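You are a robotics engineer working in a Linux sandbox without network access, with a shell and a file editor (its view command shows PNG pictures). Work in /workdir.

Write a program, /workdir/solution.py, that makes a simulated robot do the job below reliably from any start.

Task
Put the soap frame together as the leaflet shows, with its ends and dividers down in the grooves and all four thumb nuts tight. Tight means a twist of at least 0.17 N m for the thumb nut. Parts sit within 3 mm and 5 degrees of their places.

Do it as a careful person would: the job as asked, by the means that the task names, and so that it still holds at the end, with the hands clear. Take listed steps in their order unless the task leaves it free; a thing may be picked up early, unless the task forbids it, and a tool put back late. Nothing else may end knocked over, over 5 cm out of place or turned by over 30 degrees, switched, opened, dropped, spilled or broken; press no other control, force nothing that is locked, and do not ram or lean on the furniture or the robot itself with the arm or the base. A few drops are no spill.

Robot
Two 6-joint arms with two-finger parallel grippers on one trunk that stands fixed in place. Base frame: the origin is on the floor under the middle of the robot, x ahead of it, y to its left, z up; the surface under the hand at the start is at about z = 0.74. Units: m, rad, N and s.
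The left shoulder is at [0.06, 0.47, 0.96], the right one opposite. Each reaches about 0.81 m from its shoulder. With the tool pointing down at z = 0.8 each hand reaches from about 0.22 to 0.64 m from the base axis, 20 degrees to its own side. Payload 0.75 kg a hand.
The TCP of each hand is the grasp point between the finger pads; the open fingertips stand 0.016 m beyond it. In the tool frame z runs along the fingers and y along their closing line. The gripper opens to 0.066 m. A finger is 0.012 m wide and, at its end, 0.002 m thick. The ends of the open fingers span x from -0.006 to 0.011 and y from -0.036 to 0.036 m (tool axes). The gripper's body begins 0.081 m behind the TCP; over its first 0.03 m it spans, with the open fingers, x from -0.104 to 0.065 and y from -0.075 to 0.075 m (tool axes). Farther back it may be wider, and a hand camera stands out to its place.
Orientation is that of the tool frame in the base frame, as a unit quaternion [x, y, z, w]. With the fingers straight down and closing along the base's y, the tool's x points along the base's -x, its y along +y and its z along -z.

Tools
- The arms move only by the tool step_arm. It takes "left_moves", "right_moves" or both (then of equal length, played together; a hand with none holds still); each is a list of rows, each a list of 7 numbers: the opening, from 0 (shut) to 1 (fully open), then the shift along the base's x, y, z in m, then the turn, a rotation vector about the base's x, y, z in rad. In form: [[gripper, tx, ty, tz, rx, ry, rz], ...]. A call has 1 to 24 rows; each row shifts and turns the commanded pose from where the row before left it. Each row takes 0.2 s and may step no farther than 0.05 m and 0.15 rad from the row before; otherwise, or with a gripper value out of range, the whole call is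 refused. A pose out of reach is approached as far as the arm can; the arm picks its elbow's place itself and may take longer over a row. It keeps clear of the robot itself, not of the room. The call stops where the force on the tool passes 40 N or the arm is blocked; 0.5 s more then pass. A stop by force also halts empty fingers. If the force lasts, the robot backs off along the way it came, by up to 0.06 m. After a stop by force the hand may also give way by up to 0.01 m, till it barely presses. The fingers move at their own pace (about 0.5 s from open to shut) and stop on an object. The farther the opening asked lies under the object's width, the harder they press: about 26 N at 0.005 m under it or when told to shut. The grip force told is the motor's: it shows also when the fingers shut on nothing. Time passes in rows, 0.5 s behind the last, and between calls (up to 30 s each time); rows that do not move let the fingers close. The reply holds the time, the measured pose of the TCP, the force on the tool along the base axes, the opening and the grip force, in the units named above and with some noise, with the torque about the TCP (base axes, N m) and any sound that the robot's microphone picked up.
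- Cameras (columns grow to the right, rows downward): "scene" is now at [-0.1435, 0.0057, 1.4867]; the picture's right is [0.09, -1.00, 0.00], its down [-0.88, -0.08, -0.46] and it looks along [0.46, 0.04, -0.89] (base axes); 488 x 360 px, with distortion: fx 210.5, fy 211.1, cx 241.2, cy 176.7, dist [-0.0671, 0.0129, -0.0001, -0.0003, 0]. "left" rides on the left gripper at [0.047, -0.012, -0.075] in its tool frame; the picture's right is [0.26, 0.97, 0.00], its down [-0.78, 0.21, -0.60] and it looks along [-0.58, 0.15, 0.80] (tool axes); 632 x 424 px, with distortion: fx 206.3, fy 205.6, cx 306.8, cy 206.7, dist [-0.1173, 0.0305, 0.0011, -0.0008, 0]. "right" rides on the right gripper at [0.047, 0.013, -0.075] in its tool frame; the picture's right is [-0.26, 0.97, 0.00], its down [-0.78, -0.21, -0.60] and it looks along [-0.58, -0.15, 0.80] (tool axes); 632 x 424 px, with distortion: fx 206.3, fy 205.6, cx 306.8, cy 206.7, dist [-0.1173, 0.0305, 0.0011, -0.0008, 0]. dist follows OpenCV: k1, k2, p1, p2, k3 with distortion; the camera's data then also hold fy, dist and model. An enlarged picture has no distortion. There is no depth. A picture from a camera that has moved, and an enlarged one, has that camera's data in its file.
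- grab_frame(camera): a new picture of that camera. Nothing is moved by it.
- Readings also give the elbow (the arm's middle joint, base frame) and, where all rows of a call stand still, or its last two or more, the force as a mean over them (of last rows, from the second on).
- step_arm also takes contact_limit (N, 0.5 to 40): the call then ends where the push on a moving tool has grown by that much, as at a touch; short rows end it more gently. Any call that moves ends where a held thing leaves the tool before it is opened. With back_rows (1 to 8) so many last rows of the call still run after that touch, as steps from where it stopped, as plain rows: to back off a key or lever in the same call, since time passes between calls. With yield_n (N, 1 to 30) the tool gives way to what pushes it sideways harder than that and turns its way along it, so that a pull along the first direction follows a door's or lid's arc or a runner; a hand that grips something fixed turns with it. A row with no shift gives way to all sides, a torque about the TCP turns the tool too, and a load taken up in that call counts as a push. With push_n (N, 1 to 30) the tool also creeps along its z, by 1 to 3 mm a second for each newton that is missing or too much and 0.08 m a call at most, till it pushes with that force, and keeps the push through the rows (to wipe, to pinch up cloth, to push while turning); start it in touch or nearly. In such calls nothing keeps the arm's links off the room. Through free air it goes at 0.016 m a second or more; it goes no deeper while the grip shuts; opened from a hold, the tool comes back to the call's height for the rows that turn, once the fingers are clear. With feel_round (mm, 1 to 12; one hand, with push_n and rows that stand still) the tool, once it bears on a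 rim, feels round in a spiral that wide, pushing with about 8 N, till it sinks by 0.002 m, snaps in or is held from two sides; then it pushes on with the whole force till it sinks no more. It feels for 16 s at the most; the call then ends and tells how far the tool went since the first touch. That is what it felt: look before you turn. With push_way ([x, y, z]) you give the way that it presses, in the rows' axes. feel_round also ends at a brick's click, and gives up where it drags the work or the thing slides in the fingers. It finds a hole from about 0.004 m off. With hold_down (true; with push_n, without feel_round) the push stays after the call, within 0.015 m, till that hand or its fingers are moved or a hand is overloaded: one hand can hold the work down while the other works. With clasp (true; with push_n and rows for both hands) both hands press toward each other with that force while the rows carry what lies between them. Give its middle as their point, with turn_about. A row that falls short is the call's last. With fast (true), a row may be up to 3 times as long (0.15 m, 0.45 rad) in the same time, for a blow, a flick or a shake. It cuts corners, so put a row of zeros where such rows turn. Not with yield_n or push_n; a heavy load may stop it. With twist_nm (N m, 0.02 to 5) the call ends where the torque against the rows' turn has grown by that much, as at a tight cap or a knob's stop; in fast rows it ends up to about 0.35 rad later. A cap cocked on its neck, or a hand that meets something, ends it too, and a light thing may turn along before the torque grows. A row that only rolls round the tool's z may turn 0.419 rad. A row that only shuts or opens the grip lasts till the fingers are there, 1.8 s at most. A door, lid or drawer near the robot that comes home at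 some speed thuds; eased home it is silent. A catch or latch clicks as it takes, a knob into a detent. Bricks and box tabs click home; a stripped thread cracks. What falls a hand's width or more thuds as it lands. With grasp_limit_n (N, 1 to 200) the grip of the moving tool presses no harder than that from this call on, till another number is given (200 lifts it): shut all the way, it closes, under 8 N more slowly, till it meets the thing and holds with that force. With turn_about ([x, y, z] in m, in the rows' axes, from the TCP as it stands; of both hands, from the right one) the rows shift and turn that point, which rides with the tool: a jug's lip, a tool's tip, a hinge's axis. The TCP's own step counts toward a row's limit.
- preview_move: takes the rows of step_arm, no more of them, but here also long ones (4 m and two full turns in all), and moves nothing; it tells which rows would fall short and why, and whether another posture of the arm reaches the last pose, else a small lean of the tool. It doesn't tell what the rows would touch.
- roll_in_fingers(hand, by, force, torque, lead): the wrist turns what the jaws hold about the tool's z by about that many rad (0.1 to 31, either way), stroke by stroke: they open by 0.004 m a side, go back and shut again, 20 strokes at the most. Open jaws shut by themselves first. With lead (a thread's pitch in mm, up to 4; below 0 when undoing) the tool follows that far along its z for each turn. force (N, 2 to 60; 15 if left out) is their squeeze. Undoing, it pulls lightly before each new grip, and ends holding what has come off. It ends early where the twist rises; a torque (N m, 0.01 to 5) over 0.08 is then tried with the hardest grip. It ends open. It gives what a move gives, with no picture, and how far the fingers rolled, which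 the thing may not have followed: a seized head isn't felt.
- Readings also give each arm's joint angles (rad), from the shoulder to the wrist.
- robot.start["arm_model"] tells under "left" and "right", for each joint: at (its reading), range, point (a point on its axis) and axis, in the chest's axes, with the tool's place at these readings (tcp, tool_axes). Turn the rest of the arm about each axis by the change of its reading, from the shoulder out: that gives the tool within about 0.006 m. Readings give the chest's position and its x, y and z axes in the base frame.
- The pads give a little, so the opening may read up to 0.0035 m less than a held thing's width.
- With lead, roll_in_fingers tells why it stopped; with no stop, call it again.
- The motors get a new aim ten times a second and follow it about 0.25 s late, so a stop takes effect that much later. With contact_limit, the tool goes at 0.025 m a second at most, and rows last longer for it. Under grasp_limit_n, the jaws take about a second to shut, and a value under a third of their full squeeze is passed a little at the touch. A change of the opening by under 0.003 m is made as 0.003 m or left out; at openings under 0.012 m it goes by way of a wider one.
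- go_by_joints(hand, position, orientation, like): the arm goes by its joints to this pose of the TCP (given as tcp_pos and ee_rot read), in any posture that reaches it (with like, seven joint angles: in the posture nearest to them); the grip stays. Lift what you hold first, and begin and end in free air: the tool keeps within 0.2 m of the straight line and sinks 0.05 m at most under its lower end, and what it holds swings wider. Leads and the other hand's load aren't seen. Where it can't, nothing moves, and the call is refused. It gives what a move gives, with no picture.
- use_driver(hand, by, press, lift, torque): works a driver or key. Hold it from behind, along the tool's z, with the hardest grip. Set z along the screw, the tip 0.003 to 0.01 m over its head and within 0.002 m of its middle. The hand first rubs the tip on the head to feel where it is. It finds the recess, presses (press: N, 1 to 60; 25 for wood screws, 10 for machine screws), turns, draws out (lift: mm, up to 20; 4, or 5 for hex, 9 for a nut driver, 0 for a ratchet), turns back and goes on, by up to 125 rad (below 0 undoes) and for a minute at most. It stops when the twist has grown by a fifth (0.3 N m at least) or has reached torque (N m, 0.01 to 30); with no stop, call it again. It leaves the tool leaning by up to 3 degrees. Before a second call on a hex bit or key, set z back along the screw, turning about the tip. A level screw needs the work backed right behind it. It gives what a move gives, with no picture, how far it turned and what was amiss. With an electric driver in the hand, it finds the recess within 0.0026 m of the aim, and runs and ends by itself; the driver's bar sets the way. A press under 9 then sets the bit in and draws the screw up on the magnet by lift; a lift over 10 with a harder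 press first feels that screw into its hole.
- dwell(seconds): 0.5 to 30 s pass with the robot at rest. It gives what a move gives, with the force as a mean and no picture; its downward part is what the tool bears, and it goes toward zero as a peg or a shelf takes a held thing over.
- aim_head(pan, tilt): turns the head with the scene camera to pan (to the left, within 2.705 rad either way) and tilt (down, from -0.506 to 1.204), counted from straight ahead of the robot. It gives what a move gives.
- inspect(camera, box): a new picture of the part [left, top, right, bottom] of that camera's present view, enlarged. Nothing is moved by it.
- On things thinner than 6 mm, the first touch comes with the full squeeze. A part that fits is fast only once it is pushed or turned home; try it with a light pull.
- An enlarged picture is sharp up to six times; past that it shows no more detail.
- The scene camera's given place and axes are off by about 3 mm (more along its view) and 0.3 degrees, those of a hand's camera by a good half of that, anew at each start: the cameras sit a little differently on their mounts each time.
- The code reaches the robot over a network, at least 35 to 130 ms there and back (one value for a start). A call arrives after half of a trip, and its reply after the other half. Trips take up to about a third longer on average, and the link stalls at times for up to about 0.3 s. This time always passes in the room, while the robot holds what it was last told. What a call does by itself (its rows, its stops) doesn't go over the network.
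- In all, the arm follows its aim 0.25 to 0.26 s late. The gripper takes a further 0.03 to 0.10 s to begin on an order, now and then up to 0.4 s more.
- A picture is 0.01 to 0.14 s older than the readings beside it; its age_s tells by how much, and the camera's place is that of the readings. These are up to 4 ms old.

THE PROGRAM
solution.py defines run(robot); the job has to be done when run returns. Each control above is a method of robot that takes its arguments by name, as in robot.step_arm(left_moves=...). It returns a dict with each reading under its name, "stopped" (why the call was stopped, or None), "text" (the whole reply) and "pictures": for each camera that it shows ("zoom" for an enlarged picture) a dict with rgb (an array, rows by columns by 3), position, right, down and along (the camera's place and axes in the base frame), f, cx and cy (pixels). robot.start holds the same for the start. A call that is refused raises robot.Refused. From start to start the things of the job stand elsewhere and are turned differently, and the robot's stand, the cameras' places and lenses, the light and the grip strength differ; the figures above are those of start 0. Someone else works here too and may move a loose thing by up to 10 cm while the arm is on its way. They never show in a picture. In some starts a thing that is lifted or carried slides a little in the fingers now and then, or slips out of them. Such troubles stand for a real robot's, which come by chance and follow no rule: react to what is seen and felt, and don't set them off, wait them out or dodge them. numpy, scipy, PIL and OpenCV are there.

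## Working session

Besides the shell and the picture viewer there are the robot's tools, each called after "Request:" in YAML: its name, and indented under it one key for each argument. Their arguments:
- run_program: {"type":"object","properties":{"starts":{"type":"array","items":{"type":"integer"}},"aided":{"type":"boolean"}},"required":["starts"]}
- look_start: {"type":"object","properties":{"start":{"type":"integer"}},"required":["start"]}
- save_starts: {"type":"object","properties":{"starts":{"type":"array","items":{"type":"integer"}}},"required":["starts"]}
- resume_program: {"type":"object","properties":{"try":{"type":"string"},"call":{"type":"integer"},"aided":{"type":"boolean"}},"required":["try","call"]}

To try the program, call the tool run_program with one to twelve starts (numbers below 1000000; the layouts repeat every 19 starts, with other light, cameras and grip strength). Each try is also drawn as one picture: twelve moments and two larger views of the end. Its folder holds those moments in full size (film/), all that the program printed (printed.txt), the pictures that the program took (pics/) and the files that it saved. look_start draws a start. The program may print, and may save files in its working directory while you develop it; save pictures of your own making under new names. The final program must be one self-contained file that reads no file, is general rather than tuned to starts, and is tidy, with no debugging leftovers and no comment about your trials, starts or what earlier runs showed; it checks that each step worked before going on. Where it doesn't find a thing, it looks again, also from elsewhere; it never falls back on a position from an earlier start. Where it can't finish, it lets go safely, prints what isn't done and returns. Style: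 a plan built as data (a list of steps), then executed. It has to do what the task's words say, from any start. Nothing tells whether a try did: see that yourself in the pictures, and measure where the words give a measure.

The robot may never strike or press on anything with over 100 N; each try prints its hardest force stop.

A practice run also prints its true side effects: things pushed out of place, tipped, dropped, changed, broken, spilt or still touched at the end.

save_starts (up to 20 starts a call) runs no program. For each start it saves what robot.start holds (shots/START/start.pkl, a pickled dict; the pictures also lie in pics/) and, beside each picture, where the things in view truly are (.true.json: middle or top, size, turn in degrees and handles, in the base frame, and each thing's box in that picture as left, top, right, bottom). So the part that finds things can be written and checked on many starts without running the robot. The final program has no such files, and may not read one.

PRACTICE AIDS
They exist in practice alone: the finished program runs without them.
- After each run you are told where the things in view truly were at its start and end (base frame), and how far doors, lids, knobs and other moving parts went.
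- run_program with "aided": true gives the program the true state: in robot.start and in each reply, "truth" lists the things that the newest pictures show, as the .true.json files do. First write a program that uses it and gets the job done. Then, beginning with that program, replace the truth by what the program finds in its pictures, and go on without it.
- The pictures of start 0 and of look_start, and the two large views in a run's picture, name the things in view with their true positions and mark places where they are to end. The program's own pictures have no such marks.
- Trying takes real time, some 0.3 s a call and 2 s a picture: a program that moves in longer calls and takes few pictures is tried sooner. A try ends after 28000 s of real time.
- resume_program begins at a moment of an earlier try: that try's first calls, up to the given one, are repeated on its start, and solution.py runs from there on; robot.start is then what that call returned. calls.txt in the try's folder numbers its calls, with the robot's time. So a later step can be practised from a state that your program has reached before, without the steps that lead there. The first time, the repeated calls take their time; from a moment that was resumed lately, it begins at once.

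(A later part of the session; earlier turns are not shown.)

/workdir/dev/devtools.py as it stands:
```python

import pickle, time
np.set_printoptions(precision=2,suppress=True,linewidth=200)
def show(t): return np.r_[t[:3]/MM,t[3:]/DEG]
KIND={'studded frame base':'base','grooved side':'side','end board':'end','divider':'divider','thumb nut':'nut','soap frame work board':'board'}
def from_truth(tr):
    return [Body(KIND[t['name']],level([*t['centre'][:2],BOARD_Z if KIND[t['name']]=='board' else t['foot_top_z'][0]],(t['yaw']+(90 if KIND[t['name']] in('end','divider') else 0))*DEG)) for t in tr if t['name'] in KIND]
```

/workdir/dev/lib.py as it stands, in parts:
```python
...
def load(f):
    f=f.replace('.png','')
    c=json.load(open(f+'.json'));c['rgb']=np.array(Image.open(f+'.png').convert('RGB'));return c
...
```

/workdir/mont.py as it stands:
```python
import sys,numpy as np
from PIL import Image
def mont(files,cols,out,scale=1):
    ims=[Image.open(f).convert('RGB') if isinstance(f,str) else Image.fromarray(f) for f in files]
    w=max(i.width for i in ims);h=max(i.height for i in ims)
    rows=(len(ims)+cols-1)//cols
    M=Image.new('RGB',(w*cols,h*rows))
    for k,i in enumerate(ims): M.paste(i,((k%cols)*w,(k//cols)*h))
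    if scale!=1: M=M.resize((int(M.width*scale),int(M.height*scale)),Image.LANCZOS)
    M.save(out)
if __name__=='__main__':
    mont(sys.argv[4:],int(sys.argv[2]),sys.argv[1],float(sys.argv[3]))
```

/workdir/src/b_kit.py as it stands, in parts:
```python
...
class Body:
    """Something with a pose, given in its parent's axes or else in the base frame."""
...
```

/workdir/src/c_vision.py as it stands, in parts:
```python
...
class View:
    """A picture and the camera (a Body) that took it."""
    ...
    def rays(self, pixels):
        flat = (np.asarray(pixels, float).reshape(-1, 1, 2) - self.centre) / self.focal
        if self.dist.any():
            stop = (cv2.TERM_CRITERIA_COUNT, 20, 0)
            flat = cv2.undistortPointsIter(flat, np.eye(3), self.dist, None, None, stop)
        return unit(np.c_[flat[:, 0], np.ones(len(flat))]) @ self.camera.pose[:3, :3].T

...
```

View /workdir/pics/m.png

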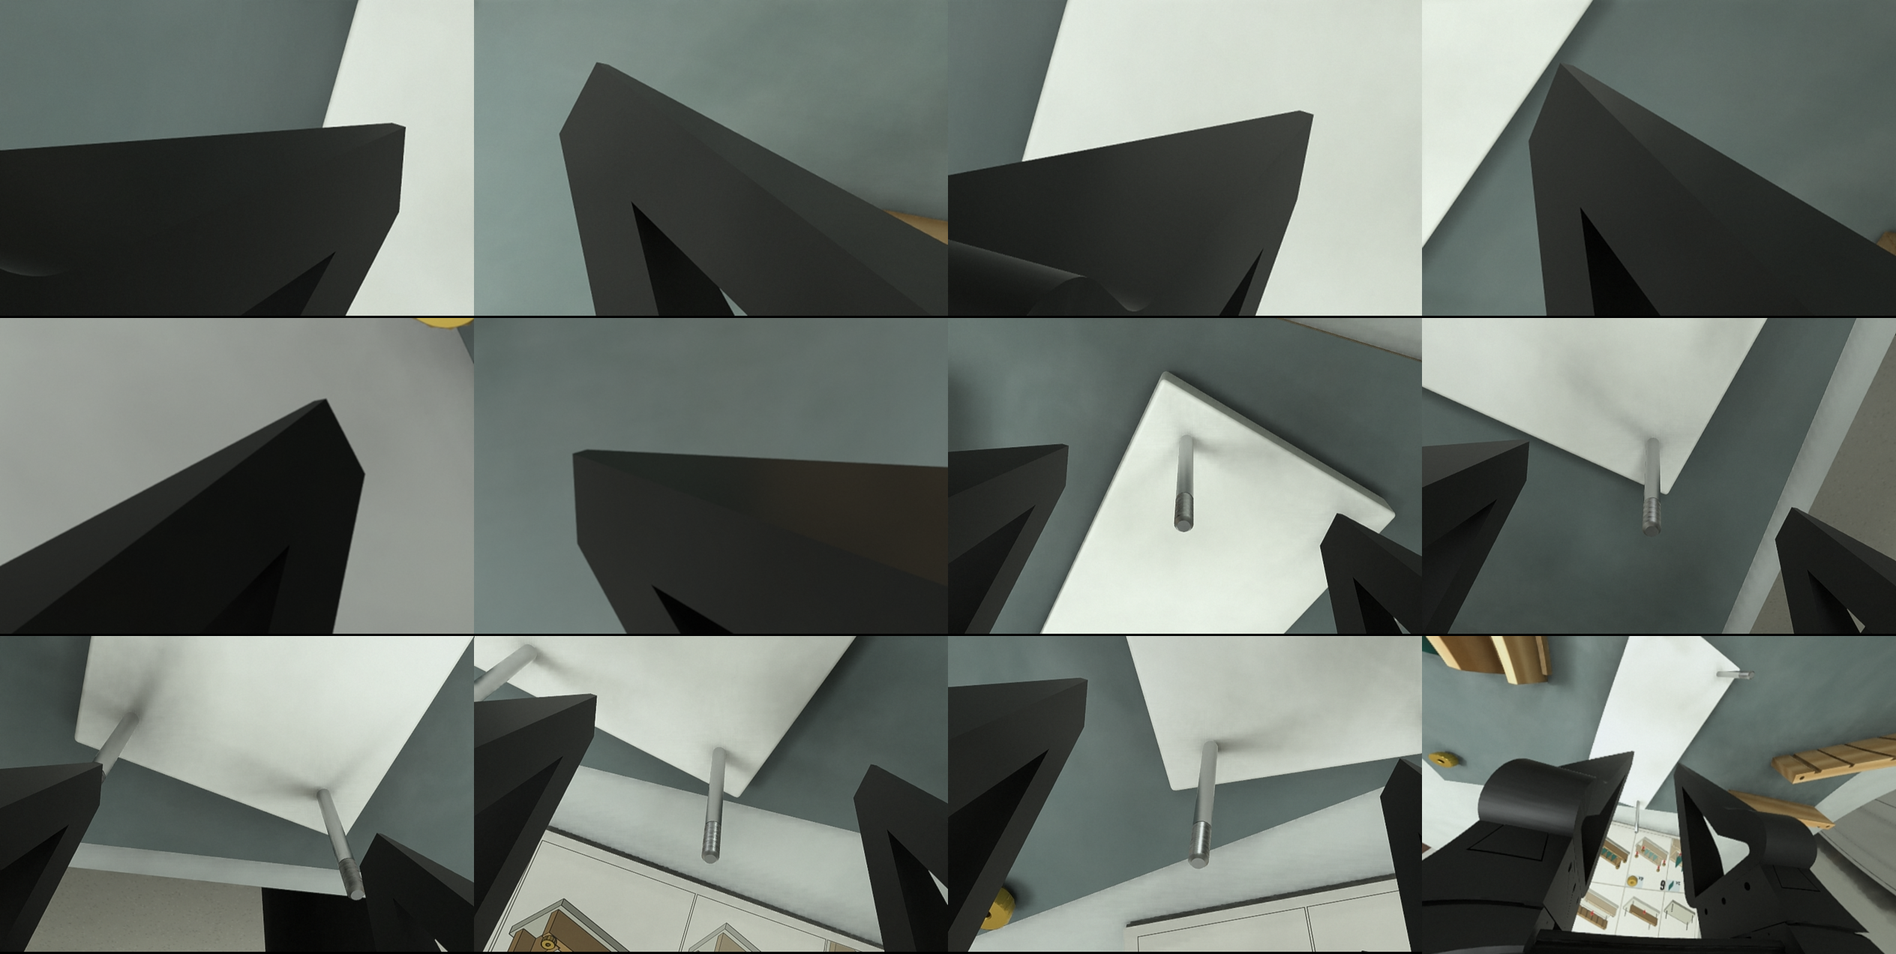

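```bash
cd /workdir/dev; cat > t5.py <<'E'
from lib import *
d='/workdir/runs/005_start0/'
L=pickle.load(open(d+'log.pkl','rb'))
pics=sorted(glob.glob(d+'pics/*.png'))[3:]
ns=[l[0] for l in L if l[1]=='call' and l[2] in('grab_frame','inspect')]
PF=dict(zip(ns,pics))
mount={l[2]:l[4] for l in L if l[1]=='view'}
if __name__=='__main__':
  for l in L:
    if l[1]=='fing' and 'zoom' in PF[l[0]]:
        v=View(load(PF[l[0]]),Body('c',mount[l[2]]))
        g=cv2.GaussianBlur(v.rgb[...,1],(0,0),1)
        m=(g<(78 if l[2]=='left' else 62)).astype('u1')
        c=max(cv2.findContours(m,cv2.RETR_EXTERNAL,cv2.CHAIN_APPROX_NONE)[0],key=cv2.contourArea)
        P=cv2.approxPolyDP(c,1.5,True)[:,0]
        r=v.rays(P);e=v.camera.place
        sg=1 if (e+r*0.08)[:,1].mean()>0 else -1
        X3=e+r*((sg*l[3]/2-e[1])/r[:,1:2]); X4=e+r*((0.016-e[2])/r[:,2:3])
        if l[3]>0.02: print(l[2],l[3],sg,[(tuple(map(int,p)),*np.round(a[[0,2]]*1000,1).tolist(),'|',*np.round(b[:2]*1000,1).tolist()) for p,a,b in zip(P,X3,X4)][:8])
  ims=[cv2.resize(load(PF[l[0]])['rgb'],None,fx=1.5,fy=1.5) for l in L if l[1]=='fing' and 'zoom' not in PF[l[0]] and l[3]!=0.03]
  ims=[(255*(i/255.)**0.6).astype('u1') for i in ims]
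  mont([ims[0],ims[2],ims[3],ims[-1]],2,'/workdir/pics/m.png')
E
python3 t5.py
```

```text
left 0.0661 -1 [((539, 170), 4.0, 26.1, '|', 8.3, -31.0), ((523, 165), 6.7, 19.9, '|', 8.3, -32.2), ((441, 171), 14.4, -2.3, '|', 6.3, -38.2), ((418, 170), 16.2, -6.8, '|', 5.9, -40.0), ((0, 200), 28.7, -43.0, '|', -4.9, -71.3), ((0, 420), 22.7, -44.7, '|', -26.4, -74.8), ((459, 420), -8.4, 4.9, '|', -16.1, -35.9), ((530, 283), -6.9, 26.5, '|', -1.4, -30.9)]
left 0.0661 1 [((163, 85), 7.8, 16.7, '|', 8.0, 32.7), ((115, 177), -1.6, 16.7, '|', -1.2, 32.7), ((163, 420), -7.0, -8.2, '|', -26.6, 49.7), ((346, 420), 7.6, -22.9, '|', -21.9, 67.4), ((330, 387), 7.7, -20.2, '|', -18.3, 63.5), ((364, 420), 8.7, -24.0, '|', -21.4, 69.2), ((631, 420), 20.7, -36.1, '|', -14.5, 95.0), ((631, 326), 23.4, -33.0, '|', -4.1, 86.9)]
left 0.03 -1 [((485, 154), -37.9, 124.4, '|', 8.2, -13.7), ((466, 149), 10.2, 11.5, '|', 8.2, -15.1), ((110, 215), 42.3, -66.7, '|', -4.0, -40.6), ((94, 215), 42.5, -67.0, '|', -4.3, -41.8), ((0, 233), 43.1, -68.5, '|', -7.7, -48.8), ((0, 420), 41.9, -68.6, '|', -25.9, -49.4), ((408, 420), -5.3, -0.6, '|', -17.0, -15.5), ((463, 267), -68.8, 142.8, '|', -1.4, -13.6)]
left 0.03 1 [((183, 83), 8.5, 15.4, '|', 8.3, 15.2), ((142, 188), -0.9, 15.1, '|', -1.4, 15.3), ((166, 420), -4.3, -9.5, '|', -24.4, 25.8), ((631, 420), 26.1, -43.4, '|', -13.3, 67.7), ((631, 300), 28.5, -40.1, '|', -1.1, 60.0), ((625, 300), 28.4, -39.9, '|', -1.2, 59.5), ((598, 320), 27.1, -39.3, '|', -3.8, 58.4), ((202, 89), 10.5, 10.5, '|', 8.2, 16.8)]
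right 0.0661 -1 [((435, 110), 9.3, 10.6, '|', 7.0, -35.7), ((421, 111), 10.4, 8.4, '|', 7.2, -36.9), ((0, 331), 23.9, -35.6, '|', -4.2, -87.0), ((0, 420), 21.3, -38.6, '|', -14.1, -94.6), ((442, 420), -4.8, -11.1, '|', -25.7, -51.0), ((485, 207), -0.2, 10.5, '|', -3.1, -35.8)]
right 0.0661 1 [((132, 183), 7.6, 14.6, '|', 7.1, 33.4), ((139, 301), -2.7, 14.9, '|', -3.3, 33.3), ((204, 420), -4.4, -1.9, '|', -16.4, 38.3), ((631, 420), 21.7, -45.5, '|', -26.3, 75.2), ((631, 200), 28.1, -43.6, '|', -4.5, 71.7), ((149, 176), 10.0, 9.5, '|', 7.3, 34.7), ((135, 180), 8.2, 13.6, '|', 7.2, 33.6)]
right 0.03 -1 [((425, 109), 9.6, 9.9, '|', 7.0, -16.8), ((414, 109), 10.9, 7.3, '|', 7.3, -17.7), ((404, 113), 11.9, 4.7, '|', 7.1, -18.6), ((0, 350), 28.3, -44.8, '|', -5.7, -63.1), ((0, 420), 26.9, -46.7, '|', -13.2, -67.6), ((445, 420), -2.6, -12.5, '|', -24.1, -26.4), ((466, 213), 0.3, 9.9, '|', -3.0, -16.8)]
right 0.03 1 [((161, 168), 3.5, 25.0, '|', 7.2, 14.6), ((182, 286), -9.6, 28.1, '|', -3.2, 14.5), ((233, 420), 2.0, -12.2, '|', -17.3, 16.7), ((631, 420), 39.4, -68.3, '|', -26.3, 50.7), ((631, 233), 41.1, -68.1, '|', -7.8, 50.0), ((182, 163), 16.8, -6.8, '|', 7.2, 16.3)]
```

View /workdir/pics/m.png

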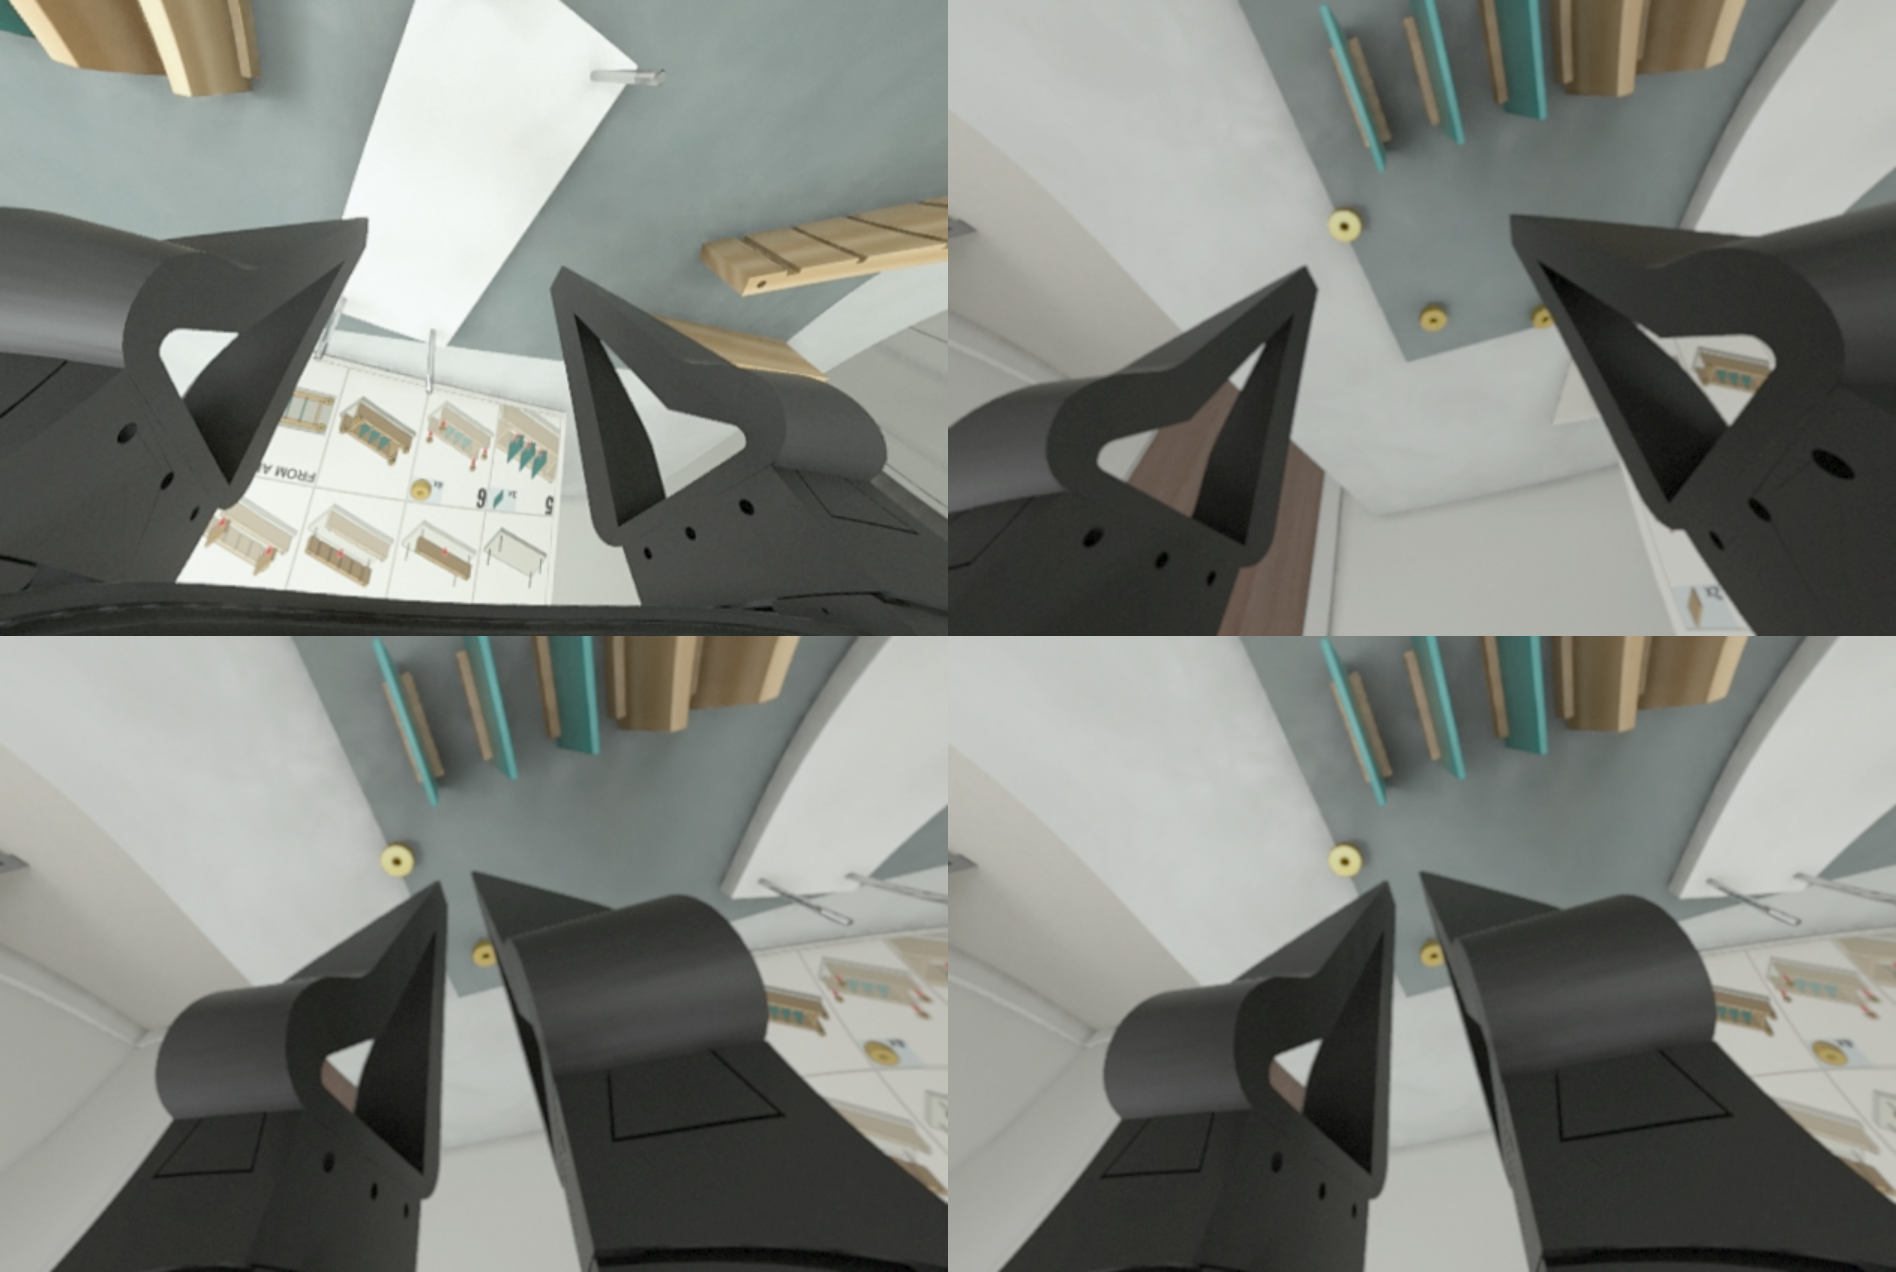

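```bash
cd /workdir && ls -la . src dev runs && cat build.sh && wc -l src/*.py dev/*.py
```

```text
.:
total 84
drwxr-xr-x  9 agent agent  4096 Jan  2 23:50 .
drwxr-xr-x 22 root  root   4096 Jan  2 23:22 ..
drwxr-xr-x  2 agent agent  4096 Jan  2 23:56 __pycache__
-rwxr-xr-x  1 agent agent   143 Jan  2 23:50 build.sh
drwxr-xr-x  2 agent agent  4096 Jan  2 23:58 dev
-rw-r--r--  1 agent agent   574 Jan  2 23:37 mont.py
drwxr-xr-x  2 agent agent  4096 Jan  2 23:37 pics
drwxr-xr-x  8 agent agent  4096 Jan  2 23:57 runs
drwxr-xr-x 22 agent agent  4096 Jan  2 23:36 shots
-rw-r--r--  1 agent agent 33455 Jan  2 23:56 solution.py
drwxr-xr-x  2 agent agent  4096 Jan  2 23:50 src
drwxr-xr-x  3 agent agent  4096 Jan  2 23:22 start0
-rw-r--r--  1 agent agent   848 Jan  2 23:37 tab.py

dev:
total 76
drwxr-xr-x 2 agent agent  4096 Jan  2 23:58 .
drwxr-xr-x 9 agent agent  4096 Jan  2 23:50 ..
-rw-r--r-- 1 agent agent  2286 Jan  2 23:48 B0.pkl
-rw-r--r-- 1 agent agent   513 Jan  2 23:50 devtools.py
-rw-r--r-- 1 agent agent 18556 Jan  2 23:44 hv.pkl
-rw-r--r-- 1 agent agent  1256 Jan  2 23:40 kin0.py
-rw-r--r-- 1 agent agent  1384 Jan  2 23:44 lib.py
-rw-r--r-- 1 agent agent  1296 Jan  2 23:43 rect0.py
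-rw-r--r-- 1 agent agent   749 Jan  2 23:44 t1.py
-rw-r--r-- 1 agent agent  1171 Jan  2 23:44 t2.py
-rw-r--r-- 1 agent agent  2202 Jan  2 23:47 t3.py
-rw-r--r-- 1 agent agent  1216 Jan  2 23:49 t4.py
-rw-r--r-- 1 agent agent  1227 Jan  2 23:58 t5.py
-rw-r--r-- 1 agent agent  2937 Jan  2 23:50 x1.py
-rw-r--r-- 1 agent agent  1116 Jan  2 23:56 x2.py

runs:
total 32
drwxr-xr-x 8 agent agent 4096 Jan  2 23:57 .
drwxr-xr-x 9 agent agent 4096 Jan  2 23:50 ..
drwxr-xr-x 3 agent agent 4096 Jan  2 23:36 002_start1
drwxr-xr-x 4 agent agent 4096 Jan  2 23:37 003_start0
drwxr-xr-x 4 agent agent 4096 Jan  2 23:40 004_start0
drwxr-xr-x 4 agent agent 4096 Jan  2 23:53 005_start0
drwxr-xr-x 4 agent agent 4096 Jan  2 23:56 006_start0
drwxr-xr-x 4 agent agent 4096 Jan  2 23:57 007_start0

src:
total 48
drwxr-xr-x 2 agent agent  4096 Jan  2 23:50 .
drwxr-xr-x 9 agent agent  4096 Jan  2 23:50 ..
-rw-r--r-- 1 agent agent  2047 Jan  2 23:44 a_geom.py
-rw-r--r-- 1 agent agent  8014 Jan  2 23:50 b_kit.py
-rw-r--r-- 1 agent agent 10293 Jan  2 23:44 c_vision.py
-rw-r--r-- 1 agent agent  9754 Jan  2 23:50 e_arm.py
-rw-r--r-- 1 agent agent  1718 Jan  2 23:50 f_link.py
#!/bin/bash
# usage: build.sh [extra file]
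cd /workdir; cat src/[a-y]_*.py dev/devtools.py $1 > solution.py; python3 -m py_compile solution.py
   90 src/a_geom.py
  183 src/b_kit.py
  208 src/c_vision.py
  206 src/e_arm.py
   43 src/f_link.py
    7 dev/devtools.py
   31 dev/kin0.py
   28 dev/lib.py
   19 dev/rect0.py
   15 dev/t1.py
   23 dev/t2.py
   42 dev/t3.py
   16 dev/t4.py
   22 dev/t5.py
   50 dev/x1.py
   23 dev/x2.py
 1006 total
```

```bash
cd /workdir && cat src/a_geom.py src/b_kit.py
```

```text
"""Assemble the soap frame: two sides, two ends, three dividers, four thumb nuts.

The arms are soft and their readings are some degrees off, so every part and both
hands are located by fitting edge models of the kit to the camera pictures.  The
job itself is the list PLAN at the end of this file.
"""
import itertools

import cv2
import numpy as np
from scipy.spatial import ConvexHull
from scipy.spatial.transform import Rotation

# ---------------------------------------------------------------- rigid motions

MM = 0.001
DEG = np.pi / 180
X, Y, Z = np.eye(3)
norm = np.linalg.norm


def unit(v):
    return v / norm(v, axis=-1, keepdims=True)


def wrap(angle, period=2 * np.pi):
    return (angle + period / 2) % period - period / 2


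def rot(vector):
    return cv2.Rodrigues(np.asarray(vector, float))[0]


def rotvec(matrix):
    return Rotation.from_matrix(matrix).as_rotvec()


def pose(position=(0, 0, 0), rotation=None):
    t = np.eye(4)
    t[:3, 3] = position
    if rotation is not None:
        t[:3, :3] = rotation
    return t


def level(position, yaw):
    return pose(position, rot(Z * yaw))


def yaw_of(t):
    return np.arctan2(t[1, 0], t[0, 0])


def lean_of(t):
    return np.arccos(np.clip(abs(t[2, 2]), 0, 1))


def inv(t):
    return pose(-t[:3, :3].T @ t[:3, 3], t[:3, :3].T)


def carry(t, points):
    return np.asarray(points, float) @ t[:3, :3].T + t[:3, 3]


def shifted(t, shift):
    return pose(shift) @ t


def nudged(t, step):
    """The pose moved by a shift and a turn that are given in its own axes."""
    return t @ pose(step[:3], rot(step[3:]))


def offset(a, b):
    """The step for which nudged(a, step) is b."""
    d = inv(a) @ b
    return np.r_[d[:3, 3], rotvec(d[:3, :3])]


def gap(a, b):
    """Shift and turn from pose a to pose b, in the base's axes."""
    return np.r_[b[:3, 3] - a[:3, 3], rotvec(b[:3, :3] @ a[:3, :3].T)]


def spread(shift, turn):
    """Six standard deviations, from millimetres and degrees."""
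    return np.r_[np.ones(3) * shift * MM, np.ones(3) * turn * DEG]


# ---------------------------------------------------------------- the kit

TABLE_Z = 0.740
BOARD = np.array([0.84, 0.34, 0.009])
BOARD_Z = TABLE_Z + BOARD[2]
BASE = np.array([0.27, 0.13, 0.019])
STUD_X, STUD_Y, STUD_R, STUD_TOP = 0.117, 0.044, 0.003, 0.093
SIDE_LENGTH, SIDE_THICK, WALL = 0.26, 0.018, 0.06
HOLE_R, GROOVE_DEPTH, GROOVE_PLAY = 0.0038, 0.005, 0.0016
PLATE_WIDTH = 0.078
THICK = {"side": SIDE_THICK, "end": 0.009, "divider": 0.004, "nut": 0.024}
GROOVES = {"end": (-0.094, 0.094), "divider": (-0.046, 0.0, 0.046)}
RACK = [(kind, 0.185 + 0.046 * i, -0.08) for i, kind in enumerate(["end"] * 2 + ["divider"] * 3)]
RAIL = np.array([0.006, 0.06, 0.014])
NUT_R, NUT_TOP, COLLAR_R, COLLAR_TOP, BORE_R = 0.012, 0.016, 0.006, 0.006, 0.0032

# Usual colour of each material: on faces that look up, and on the others.
COLOURS = {
    "table": ((185, 188, 185), (185, 188, 185)),
    "board": ((92, 106, 104), (75, 65, 48)),
    "white": ((215, 215, 210), (120, 121, 115)),
    "wood": ((208, 168, 115), (120, 92, 52)),
    "rail": ((130, 105, 72), (70, 56, 36)),
    "teal": ((58, 170, 162), (22, 85, 78)),
    "brass": ((200, 170, 70), (105, 85, 28)),
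    "steel": ((170, 170, 168), (135, 135, 132)),
    "hole": ((50, 35, 18), (50, 35, 18)),
    "robot": ((35, 35, 35), (35, 35, 35)),
}
MATERIALS = list(COLOURS)
PALETTE = np.array(list(COLOURS.values()), float).reshape(-1, 3)


class Shape:
    """Convex solids, which hide and colour things, and the edges to look for."""

    def __init__(self):
        self.solids, self.edges, self.rings, self.rods = [], [], [], []
        self.corners = np.zeros((0, 3))

    def solid(self, material, points):
        points = np.array(points, float)
        planes = np.unique(ConvexHull(points).equations.round(7), axis=0)
        middle = (points.min(0) + points.max(0)) / 2
        radius = norm(points - middle, axis=1).max()
        self.solids.append((planes, middle, radius, MATERIALS.index(material)))
        self.corners = np.vstack([self.corners, points])
        return self

    def box(self, material, low, high):
        return self.solid(material, list(itertools.product(*zip(low, high))))

    def outline(self, polygon, low, high):
        for a, b in zip(polygon, polygon[1:] + polygon[:1]):
            self.edges += [((*a, low), (*b, low)), ((*a, high), (*b, high)), ((*a, low), (*a, high))]
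        return self

    def block(self, material, low, high):
        polygon = [(low[0], low[1]), (high[0], low[1]), (high[0], high[1]), (low[0], high[1])]
        return self.box(material, low, high).outline(polygon, low[2], high[2])

    def cylinder(self, material, x, y, radius, low, high, rings=(), flanks=True):
        angles = np.arange(24) * np.pi / 12
        self.solid(material, [(x + radius * np.cos(a), y + radius * np.sin(a), z)
                              for a in angles for z in (low, high)])
        self.rings += [(x, y, z, radius) for z in rings]
        if flanks:
            self.rods.append((x, y, low, high, radius))
        return self

    def samples(self, eye, pitch):
        """Points on the edges, `pitch` radians apart as seen from eye, and their tangents."""
        segments = list(self.edges)
        for x, y, low, high, radius in self.rods:
            across = radius * unit(np.array([eye[1] - y, x - eye[0]]))
            for dx, dy in (across, -across):
                segments.append(((x + dx, y + dy, low), (x + dx, y + dy, high)))
        points, tangents = [np.zeros((0, 3))], [np.zeros((0, 3))]
        for a, b in np.array(segments, float).reshape(-1, 2, 3):
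            nearest = a + (b - a) * np.clip((eye - a) @ (b - a) / norm(b - a) ** 2, 0, 1)
            n = int(np.clip(norm(b - a) / norm(nearest - eye) / pitch + 0.7, 0, 300))
            points.append(a + np.outer((np.arange(n) + 0.5) / max(n, 1), b - a))
            tangents.append(np.tile(unit(b - a), (n, 1)))
        for x, y, z, radius in self.rings:
            n = int(np.clip(12 * radius / norm(eye - (x, y, z)) / pitch, 6, 48))
            angles = np.arange(n) * 2 * np.pi / n
            out = np.c_[np.cos(angles), np.sin(angles), np.zeros(n)]
            points.append((x, y, z) + radius * out)
            tangents.append(np.cross(Z, out))
        return np.vstack(points), np.vstack(tangents)


def board_shape():
    shape = Shape().block("board", BOARD * (-0.5, -0.5, -1), BOARD * (0.5, 0.5, 0))
    for kind, x, y in RACK:
        for sign in (-1, 1):
            foot = np.array([x + sign * (THICK[kind] + GROOVE_PLAY + RAIL[0]) / 2, y, 0])
            shape.block("rail", foot - RAIL * (0.5, 0.5, 0), foot + RAIL * (0.5, 0.5, 1))
    return shape


def base_shape():
    shape = Shape().block("white", BASE * (-0.5, -0.5, 0), BASE * (0.5, 0.5, 1))
    for x, y in itertools.product((-STUD_X, STUD_X), (-STUD_Y, STUD_Y)):
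        shape.cylinder("steel", x, y, STUD_R, BASE[2], STUD_TOP)
    return shape


def side_shape():
    """Its length lies along x and its grooves open toward +y."""
    x, y = SIDE_LENGTH / 2, SIDE_THICK / 2
    floor = y - GROOVE_DEPTH
    cuts = sorted(middle + sign * (THICK[kind] + GROOVE_PLAY) / 2
                  for kind in GROOVES for middle in GROOVES[kind] for sign in (-1, 1))
    shape = Shape().box("wood", (-x, -y, 0), (x, floor, WALL))
    for a, b in np.reshape([-x, *cuts, x], (-1, 2)):
        shape.box("wood", (a, floor, 0), (b, y, WALL))
    polygon = [(x, y), (x, -y), (-x, -y), (-x, y)]
    for a, b in np.reshape(cuts, (-1, 2)):
        polygon += [(a, y), (a, floor), (b, floor), (b, y)]
    for hole in (-STUD_X, STUD_X):
        shape.cylinder("hole", hole, 0, HOLE_R, -2e-5, WALL + 2e-5, rings=(0, WALL), flanks=False)
    return shape.outline(polygon, 0, WALL)


def plate_shape(kind, material):
    """Its width lies along x and its thickness along y."""
    x, y = PLATE_WIDTH / 2, THICK[kind] / 2
    return Shape().block(material, (-x, -y, 0), (x, y, WALL))


def nut_shape():
    shape = Shape().cylinder("brass", 0, 0, NUT_R, COLLAR_TOP, NUT_TOP, rings=(COLLAR_TOP, NUT_TOP))
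    shape.cylinder("brass", 0, 0, COLLAR_R, 0, COLLAR_TOP, rings=(0,))
    return shape.cylinder("hole", 0, 0, BORE_R, -2e-5, NUT_TOP + 2e-5, rings=(0, NUT_TOP), flanks=False)


def gripper_shape(width, margin=0.0):
    """Fingers and body of a gripper in the tool's axes."""
    shape = Shape().box("robot", (-0.104, -0.075, -0.115), (0.035, 0.075, -0.083))
    shape.box("robot", (-0.045, -0.04, -0.22), (0.04, 0.04, -0.115))
    for sign in (-1, 1):
        points = [(x + np.sign(x) * margin, sign * (width / 2 + y + (margin if y else -margin)), z + margin)
                  for x, y, z in FINGER]
        shape.solid("robot", points)
    return shape


FINGER = [(-0.004, 0, 0.016), (0.004, 0, 0.016), (-0.004, 0.002, 0.016), (0.004, 0.002, 0.016),
          (-0.022, 0, -0.06), (0.02, 0, -0.06), (-0.022, 0.035, -0.06), (0.02, 0.035, -0.06),
          (-0.022, 0.01, -0.083), (0.02, 0.01, -0.083), (-0.022, 0.035, -0.083), (0.02, 0.035, -0.083)]
SHAPES = {"board": board_shape(), "base": base_shape(), "side": side_shape(), "nut": nut_shape(),
          "end": plate_shape("end", "wood"), "divider": plate_shape("divider", "teal")}


class Body:
    """Something with a pose, given in its parent's axes or else in the base frame."""

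    def __init__(self, kind, local=None, parent=None):
        self.kind, self.shape, self.parent = kind, SHAPES.get(kind), parent
        self.local = np.eye(4) if local is None else local

    @property
    def pose(self):
        return self.local if self.parent is None else self.parent.pose @ self.local

    @pose.setter
    def pose(self, value):
        self.local = value if self.parent is None else inv(self.parent.pose) @ value

    @property
    def place(self):
        return self.pose[:3, 3]

    def attach(self, parent):
        now = self.pose
        self.parent = parent
        self.pose = now

    def rides_on(self, other):
        return self is other or (self.parent is not None and self.parent.rides_on(other))
```

```bash
cd /workdir && cat src/c_vision.py
```

```text
# ---------------------------------------------------------------- fitting models to pictures

def camera_pose(picture):
    axes = np.c_[picture["right"], picture["down"], picture["along"]]
    return pose(picture["position"], Rotation.from_matrix(axes).as_matrix())


class View:
    """A picture and the camera (a Body) that took it."""

    def __init__(self, picture, camera):
        self.camera = camera
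        self.rgb = np.asarray(picture["rgb"], np.float32)
        self.size = np.array(self.rgb.shape[1::-1])
        self.focal = np.array([picture["f"], picture.get("fy", picture["f"])])
        self.centre = np.array([picture["cx"], picture["cy"]])
        self.dist = np.array(picture.get("dist", np.zeros(5)), float)

    def project(self, points):
        p = carry(inv(self.camera.pose), points)
        x, y = np.moveaxis(p[..., :2] / np.maximum(p[..., 2:], 1e-4), -1, 0)
        k1, k2, p1, p2, k3 = self.dist
        r2 = x * x + y * y
        gain = 1 + r2 * (k1 + r2 * (k2 + r2 * k3))
        bent = np.stack([x * gain + 2 * p1 * x * y + p2 * (r2 + 2 * x * x),
                         y * gain + 2 * p2 * x * y + p1 * (r2 + 2 * y * y)], -1)
        return bent * self.focal + self.centre

    def rays(self, pixels):
        flat = (np.asarray(pixels, float).reshape(-1, 1, 2) - self.centre) / self.focal
        if self.dist.any():
            stop = (cv2.TERM_CRITERIA_COUNT, 20, 0)
            flat = cv2.undistortPointsIter(flat, np.eye(3), self.dist, None, None, stop)
        return unit(np.c_[flat[:, 0], np.ones(len(flat))]) @ self.camera.pose[:3, :3].T

    def on_plane(self, pixels, z):
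        rays, eye = self.rays(pixels), self.camera.place
        return eye + rays * ((z - eye[2]) / np.minimum(rays[:, 2:], -1e-3))

    def shows(self, pixels, border=3):
        return ((pixels > border) & (pixels < self.size - 1 - border)).all(-1)

    def colours(self, pixels):
        """Colours at an array of rows by columns of pixel positions."""
        return cv2.remap(self.rgb, pixels.astype(np.float32), None, cv2.INTER_LINEAR,
                         borderMode=cv2.BORDER_REPLICATE)


def cast(eye, rays, bodies):
    """Distance to what each ray meets first, and that surface's row in PALETTE."""
    depth, label = np.full(len(rays), 9.0), np.zeros(len(rays), int)
    for body in bodies:
        at = body.pose
        start, ways = carry(inv(at), eye), rays @ at[:3, :3]
        for planes, middle, radius, material in body.shape.solids:
            to = middle - start
            near = np.flatnonzero(to @ to - (ways @ to) ** 2 < radius ** 2)
            if not len(near):
                continue
            slope = ways[near] @ planes[:, :3].T + 1e-12
            t = -(planes[:, :3] @ start + planes[:, 3]) / slope
            entries = np.where(slope < 0, t, -9.0)
            entry = entries.max(1)
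            hit = (entry > 0) & (entry < np.where(slope > 0, t, 9.0).min(1)) & (entry < depth[near])
            upward = planes[entries[hit].argmax(1), :3] @ at[2, :3] > 0.7
            depth[near[hit]] = entry[hit]
            label[near[hit]] = 2 * material + ~upward
    return depth, label


def contrast_filters():
    """For each pair of surfaces, the colour weights that read 1 on a step between them."""
    filters = np.zeros((len(PALETTE), len(PALETTE), 3))
    for (i, a), (j, b) in itertools.permutations(enumerate(PALETTE), 2):
        scatter = 0.03 * (np.outer(a, a) + np.outer(b, b)) + 400 * np.eye(3)
        weights = np.linalg.solve(scatter, b - a)
        if weights @ (b - a) > 0.7:
            filters[i, j] = weights / (weights @ (b - a))
    return filters


FILTERS = contrast_filters()
ROBOT = MATERIALS.index("robot")


class Edges:
    """The visible edge points of some bodies in one view, and steps in colour near them."""

    def __init__(self, view, bodies, scenery, pitch):
        self.view, self.bodies = view, bodies
        eye = view.camera.place
        points, tangents, owner = [], [], []
        for i, body in enumerate(bodies):
            at = body.pose
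            p, t = body.shape.samples(carry(inv(at), eye), pitch / view.focal[0] * (1 + (body.kind == "board")))
            points.append(carry(at, p))
            tangents.append(t @ at[:3, :3].T)
            owner.append(np.full(len(p), i))
        self.points, self.owner = np.vstack(points), np.concatenate(owner)
        self.pixels = view.project(self.points)
        along = view.project(self.points + 1e-5 * np.vstack(tangents)) - self.pixels + 1e-12
        self.normals = unit(along)[:, ::-1] * (1, -1)
        self.filters = np.zeros_like(self.points)
        self.keep(view.shows(self.pixels))
        if not len(self.points):
            return
        rays = view.rays([self.pixels + k * self.normals for k in (-1.2, 0, 1.2)])
        depth, label = (a.reshape(3, -1) for a in cast(eye, rays, scenery))
        self.filters = FILTERS[label[0], label[2]]
        unhidden = depth[1] > norm(self.points - eye, axis=1) - 1.5 * MM
        self.keep(unhidden & self.filters.any(1) & (label // 2 != ROBOT).all(0))

    def keep(self, chosen):
        for name in ("points", "owner", "pixels", "normals", "filters"):
            setattr(self, name, getattr(self, name)[chosen])

    def jacobian(self, frames):
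        """How far each point goes across its edge, in pixels, when the frames are nudged."""
        slopes = [self.view.project(self.points + 1e-5 * axis) - self.pixels for axis in (X, Y, Z)]
        pull = np.einsum("anp,np->na", slopes, self.normals) / 1e-5
        blocks = []
        for frame in frames:
            sign = np.array([int(b.rides_on(frame)) for b in self.bodies]) - self.view.camera.rides_on(frame)
            at = frame.pose
            lever = np.cross(self.points - at[:3, 3], pull)
            blocks.append(sign[self.owner, None] * np.c_[pull @ at[:3, :3], lever @ at[:3, :3]])
        return np.hstack(blocks)

    def search(self, reach, count=4):
        """Offsets and weights of the best few steps within `reach` pixels of each point."""
        half = int(reach.max()) + 3
        steps = np.arange(-half, half + 1)
        line = self.pixels[:, None] + steps[:, None] * self.normals[:, None]
        along = self.normals[:, None, ::-1] * (1, -1)
        profile = sum(self.view.colours(line + k * along) for k in (-1, 0, 1)) / 3
        change = profile[:, 2:] - profile[:, :-2]
        response = np.einsum("nsc,nc->ns", change, self.filters)
        response = cv2.GaussianBlur(response, (5, 1), 0.8)
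        before, here, after = response[:, :-2], response[:, 1:-1], response[:, 2:]
        at = steps[2:-2] + 0.5 * (after - before) / np.maximum(2 * here - before - after, 1e-6)
        peak = (here > before) & (here >= after) & (abs(at) <= reach[:, None])
        strength = np.where(peak, np.clip((here - 0.05) / 0.25, 0, 1) + 0.01 * here * (here > 0.05), 0)
        best = np.argsort(-strength, axis=1)[:, :count]
        return np.take_along_axis(at * peak, best, 1), np.take_along_axis(strength, best, 1)


def best_step(jac, offsets, weights, home, starts, span):
    """The step, in standard deviations, that lays most points on steps in colour."""
    n = jac.shape[1]
    x = span * np.random.default_rng(0).normal(size=(starts, n)) * (np.arange(starts) > 0)[:, None]
    width = span * norm(jac, axis=1)
    for share in ((0.5, 0.35, 0.25, 0.17, 0.11, 0.07, 0.04, 0.02) if starts > 1 else ()) + (0, 0, 0, 0):
        var = (share * width) ** 2 + 1.0
        miss = offsets - (x @ jac.T)[:, :, None]
        p = weights * np.exp(-0.5 * miss ** 2 / var[:, None])
        total = p.sum(2)
        trust = 0.3 * total / (total + 0.1) / var
        aim = (p * offsets).sum(2) / (total + 1e-12)
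        weighted = trust[:, None, :] * jac.T
        info = weighted @ jac + np.eye(n)
        x = np.linalg.solve(info, weighted @ aim[:, :, None] + home[:, None])[:, :, 0]
    best = np.argmax(0.3 * np.log(total + 0.1).sum(1) - 0.5 * ((x - home) ** 2).sum(1))
    return x[best], info[best]


class Fit:
    """Moves the frames in `loose`, each within its standard deviations, till the edges of
    `bodies` lie on those in the views.  All of `scenery` may hide them."""

    def __init__(self, views, bodies, scenery, loose, wide=True):
        frames = list(loose)
        scale = np.concatenate([loose[f] for f in frames]) + 1e-9
        self.before = {f: f.local for f in frames}
        self.tally = {body: np.zeros(2) for body in bodies}
        self.doubt = dict(loose)
        self.sets = []
        rounds = [(1.0, 16, 12), (0.25, 6, 9)] if wide else [(1.0, 2, 9)]
        for share, starts, pitch in rounds + [(0, 1, 7)]:
            sets = [e for e in (Edges(v, bodies, scenery, pitch) for v in views) if len(e.points)]
            if not sets:
                return
            jacs = [e.jacobian(frames) * scale for e in sets]
            found = [e.search(np.clip(2.5 * share * norm(j, axis=1), 0, 90) + 3) for e, j in zip(sets, jacs)]
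            jac, (offsets, weights) = np.vstack(jacs), map(np.vstack, zip(*found))
            home = np.concatenate([offset(f.local, self.before[f]) for f in frames])
            home = np.where(scale > 1e-8, home / scale, 0)
            step, info = best_step(jac, offsets, weights, home, starts, share)
            for frame, part in zip(frames, (step * scale).reshape(-1, 6)):
                frame.local = nudged(frame.local, part)
        matched = ((abs(offsets - (jac @ step)[:, None]) < 1.5) & (weights > 0.1)).any(1)
        owner = np.concatenate([e.owner for e in sets])
        for i, body in enumerate(bodies):
            self.tally[body] = np.array([matched[owner == i].sum(), (owner == i).sum()])
        self.doubt = dict(zip(frames, (np.sqrt(np.diag(np.linalg.inv(info))) * scale).reshape(-1, 6)))
        self.sets, self.matched, self.last = sets, matched, (jac, offsets, weights, step)  # DEV

    def matches(self, *bodies):
        return sum(self.tally[b][0] for b in bodies or self.tally)

    def share(self, *bodies):
        """The part of these bodies' visible edges that the pictures bear out."""
        return self.matches(*bodies) / max(sum(self.tally[b][1] for b in bodies or self.tally), 1)

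    def undo(self):
        for frame, local in self.before.items():
            frame.local = local
```

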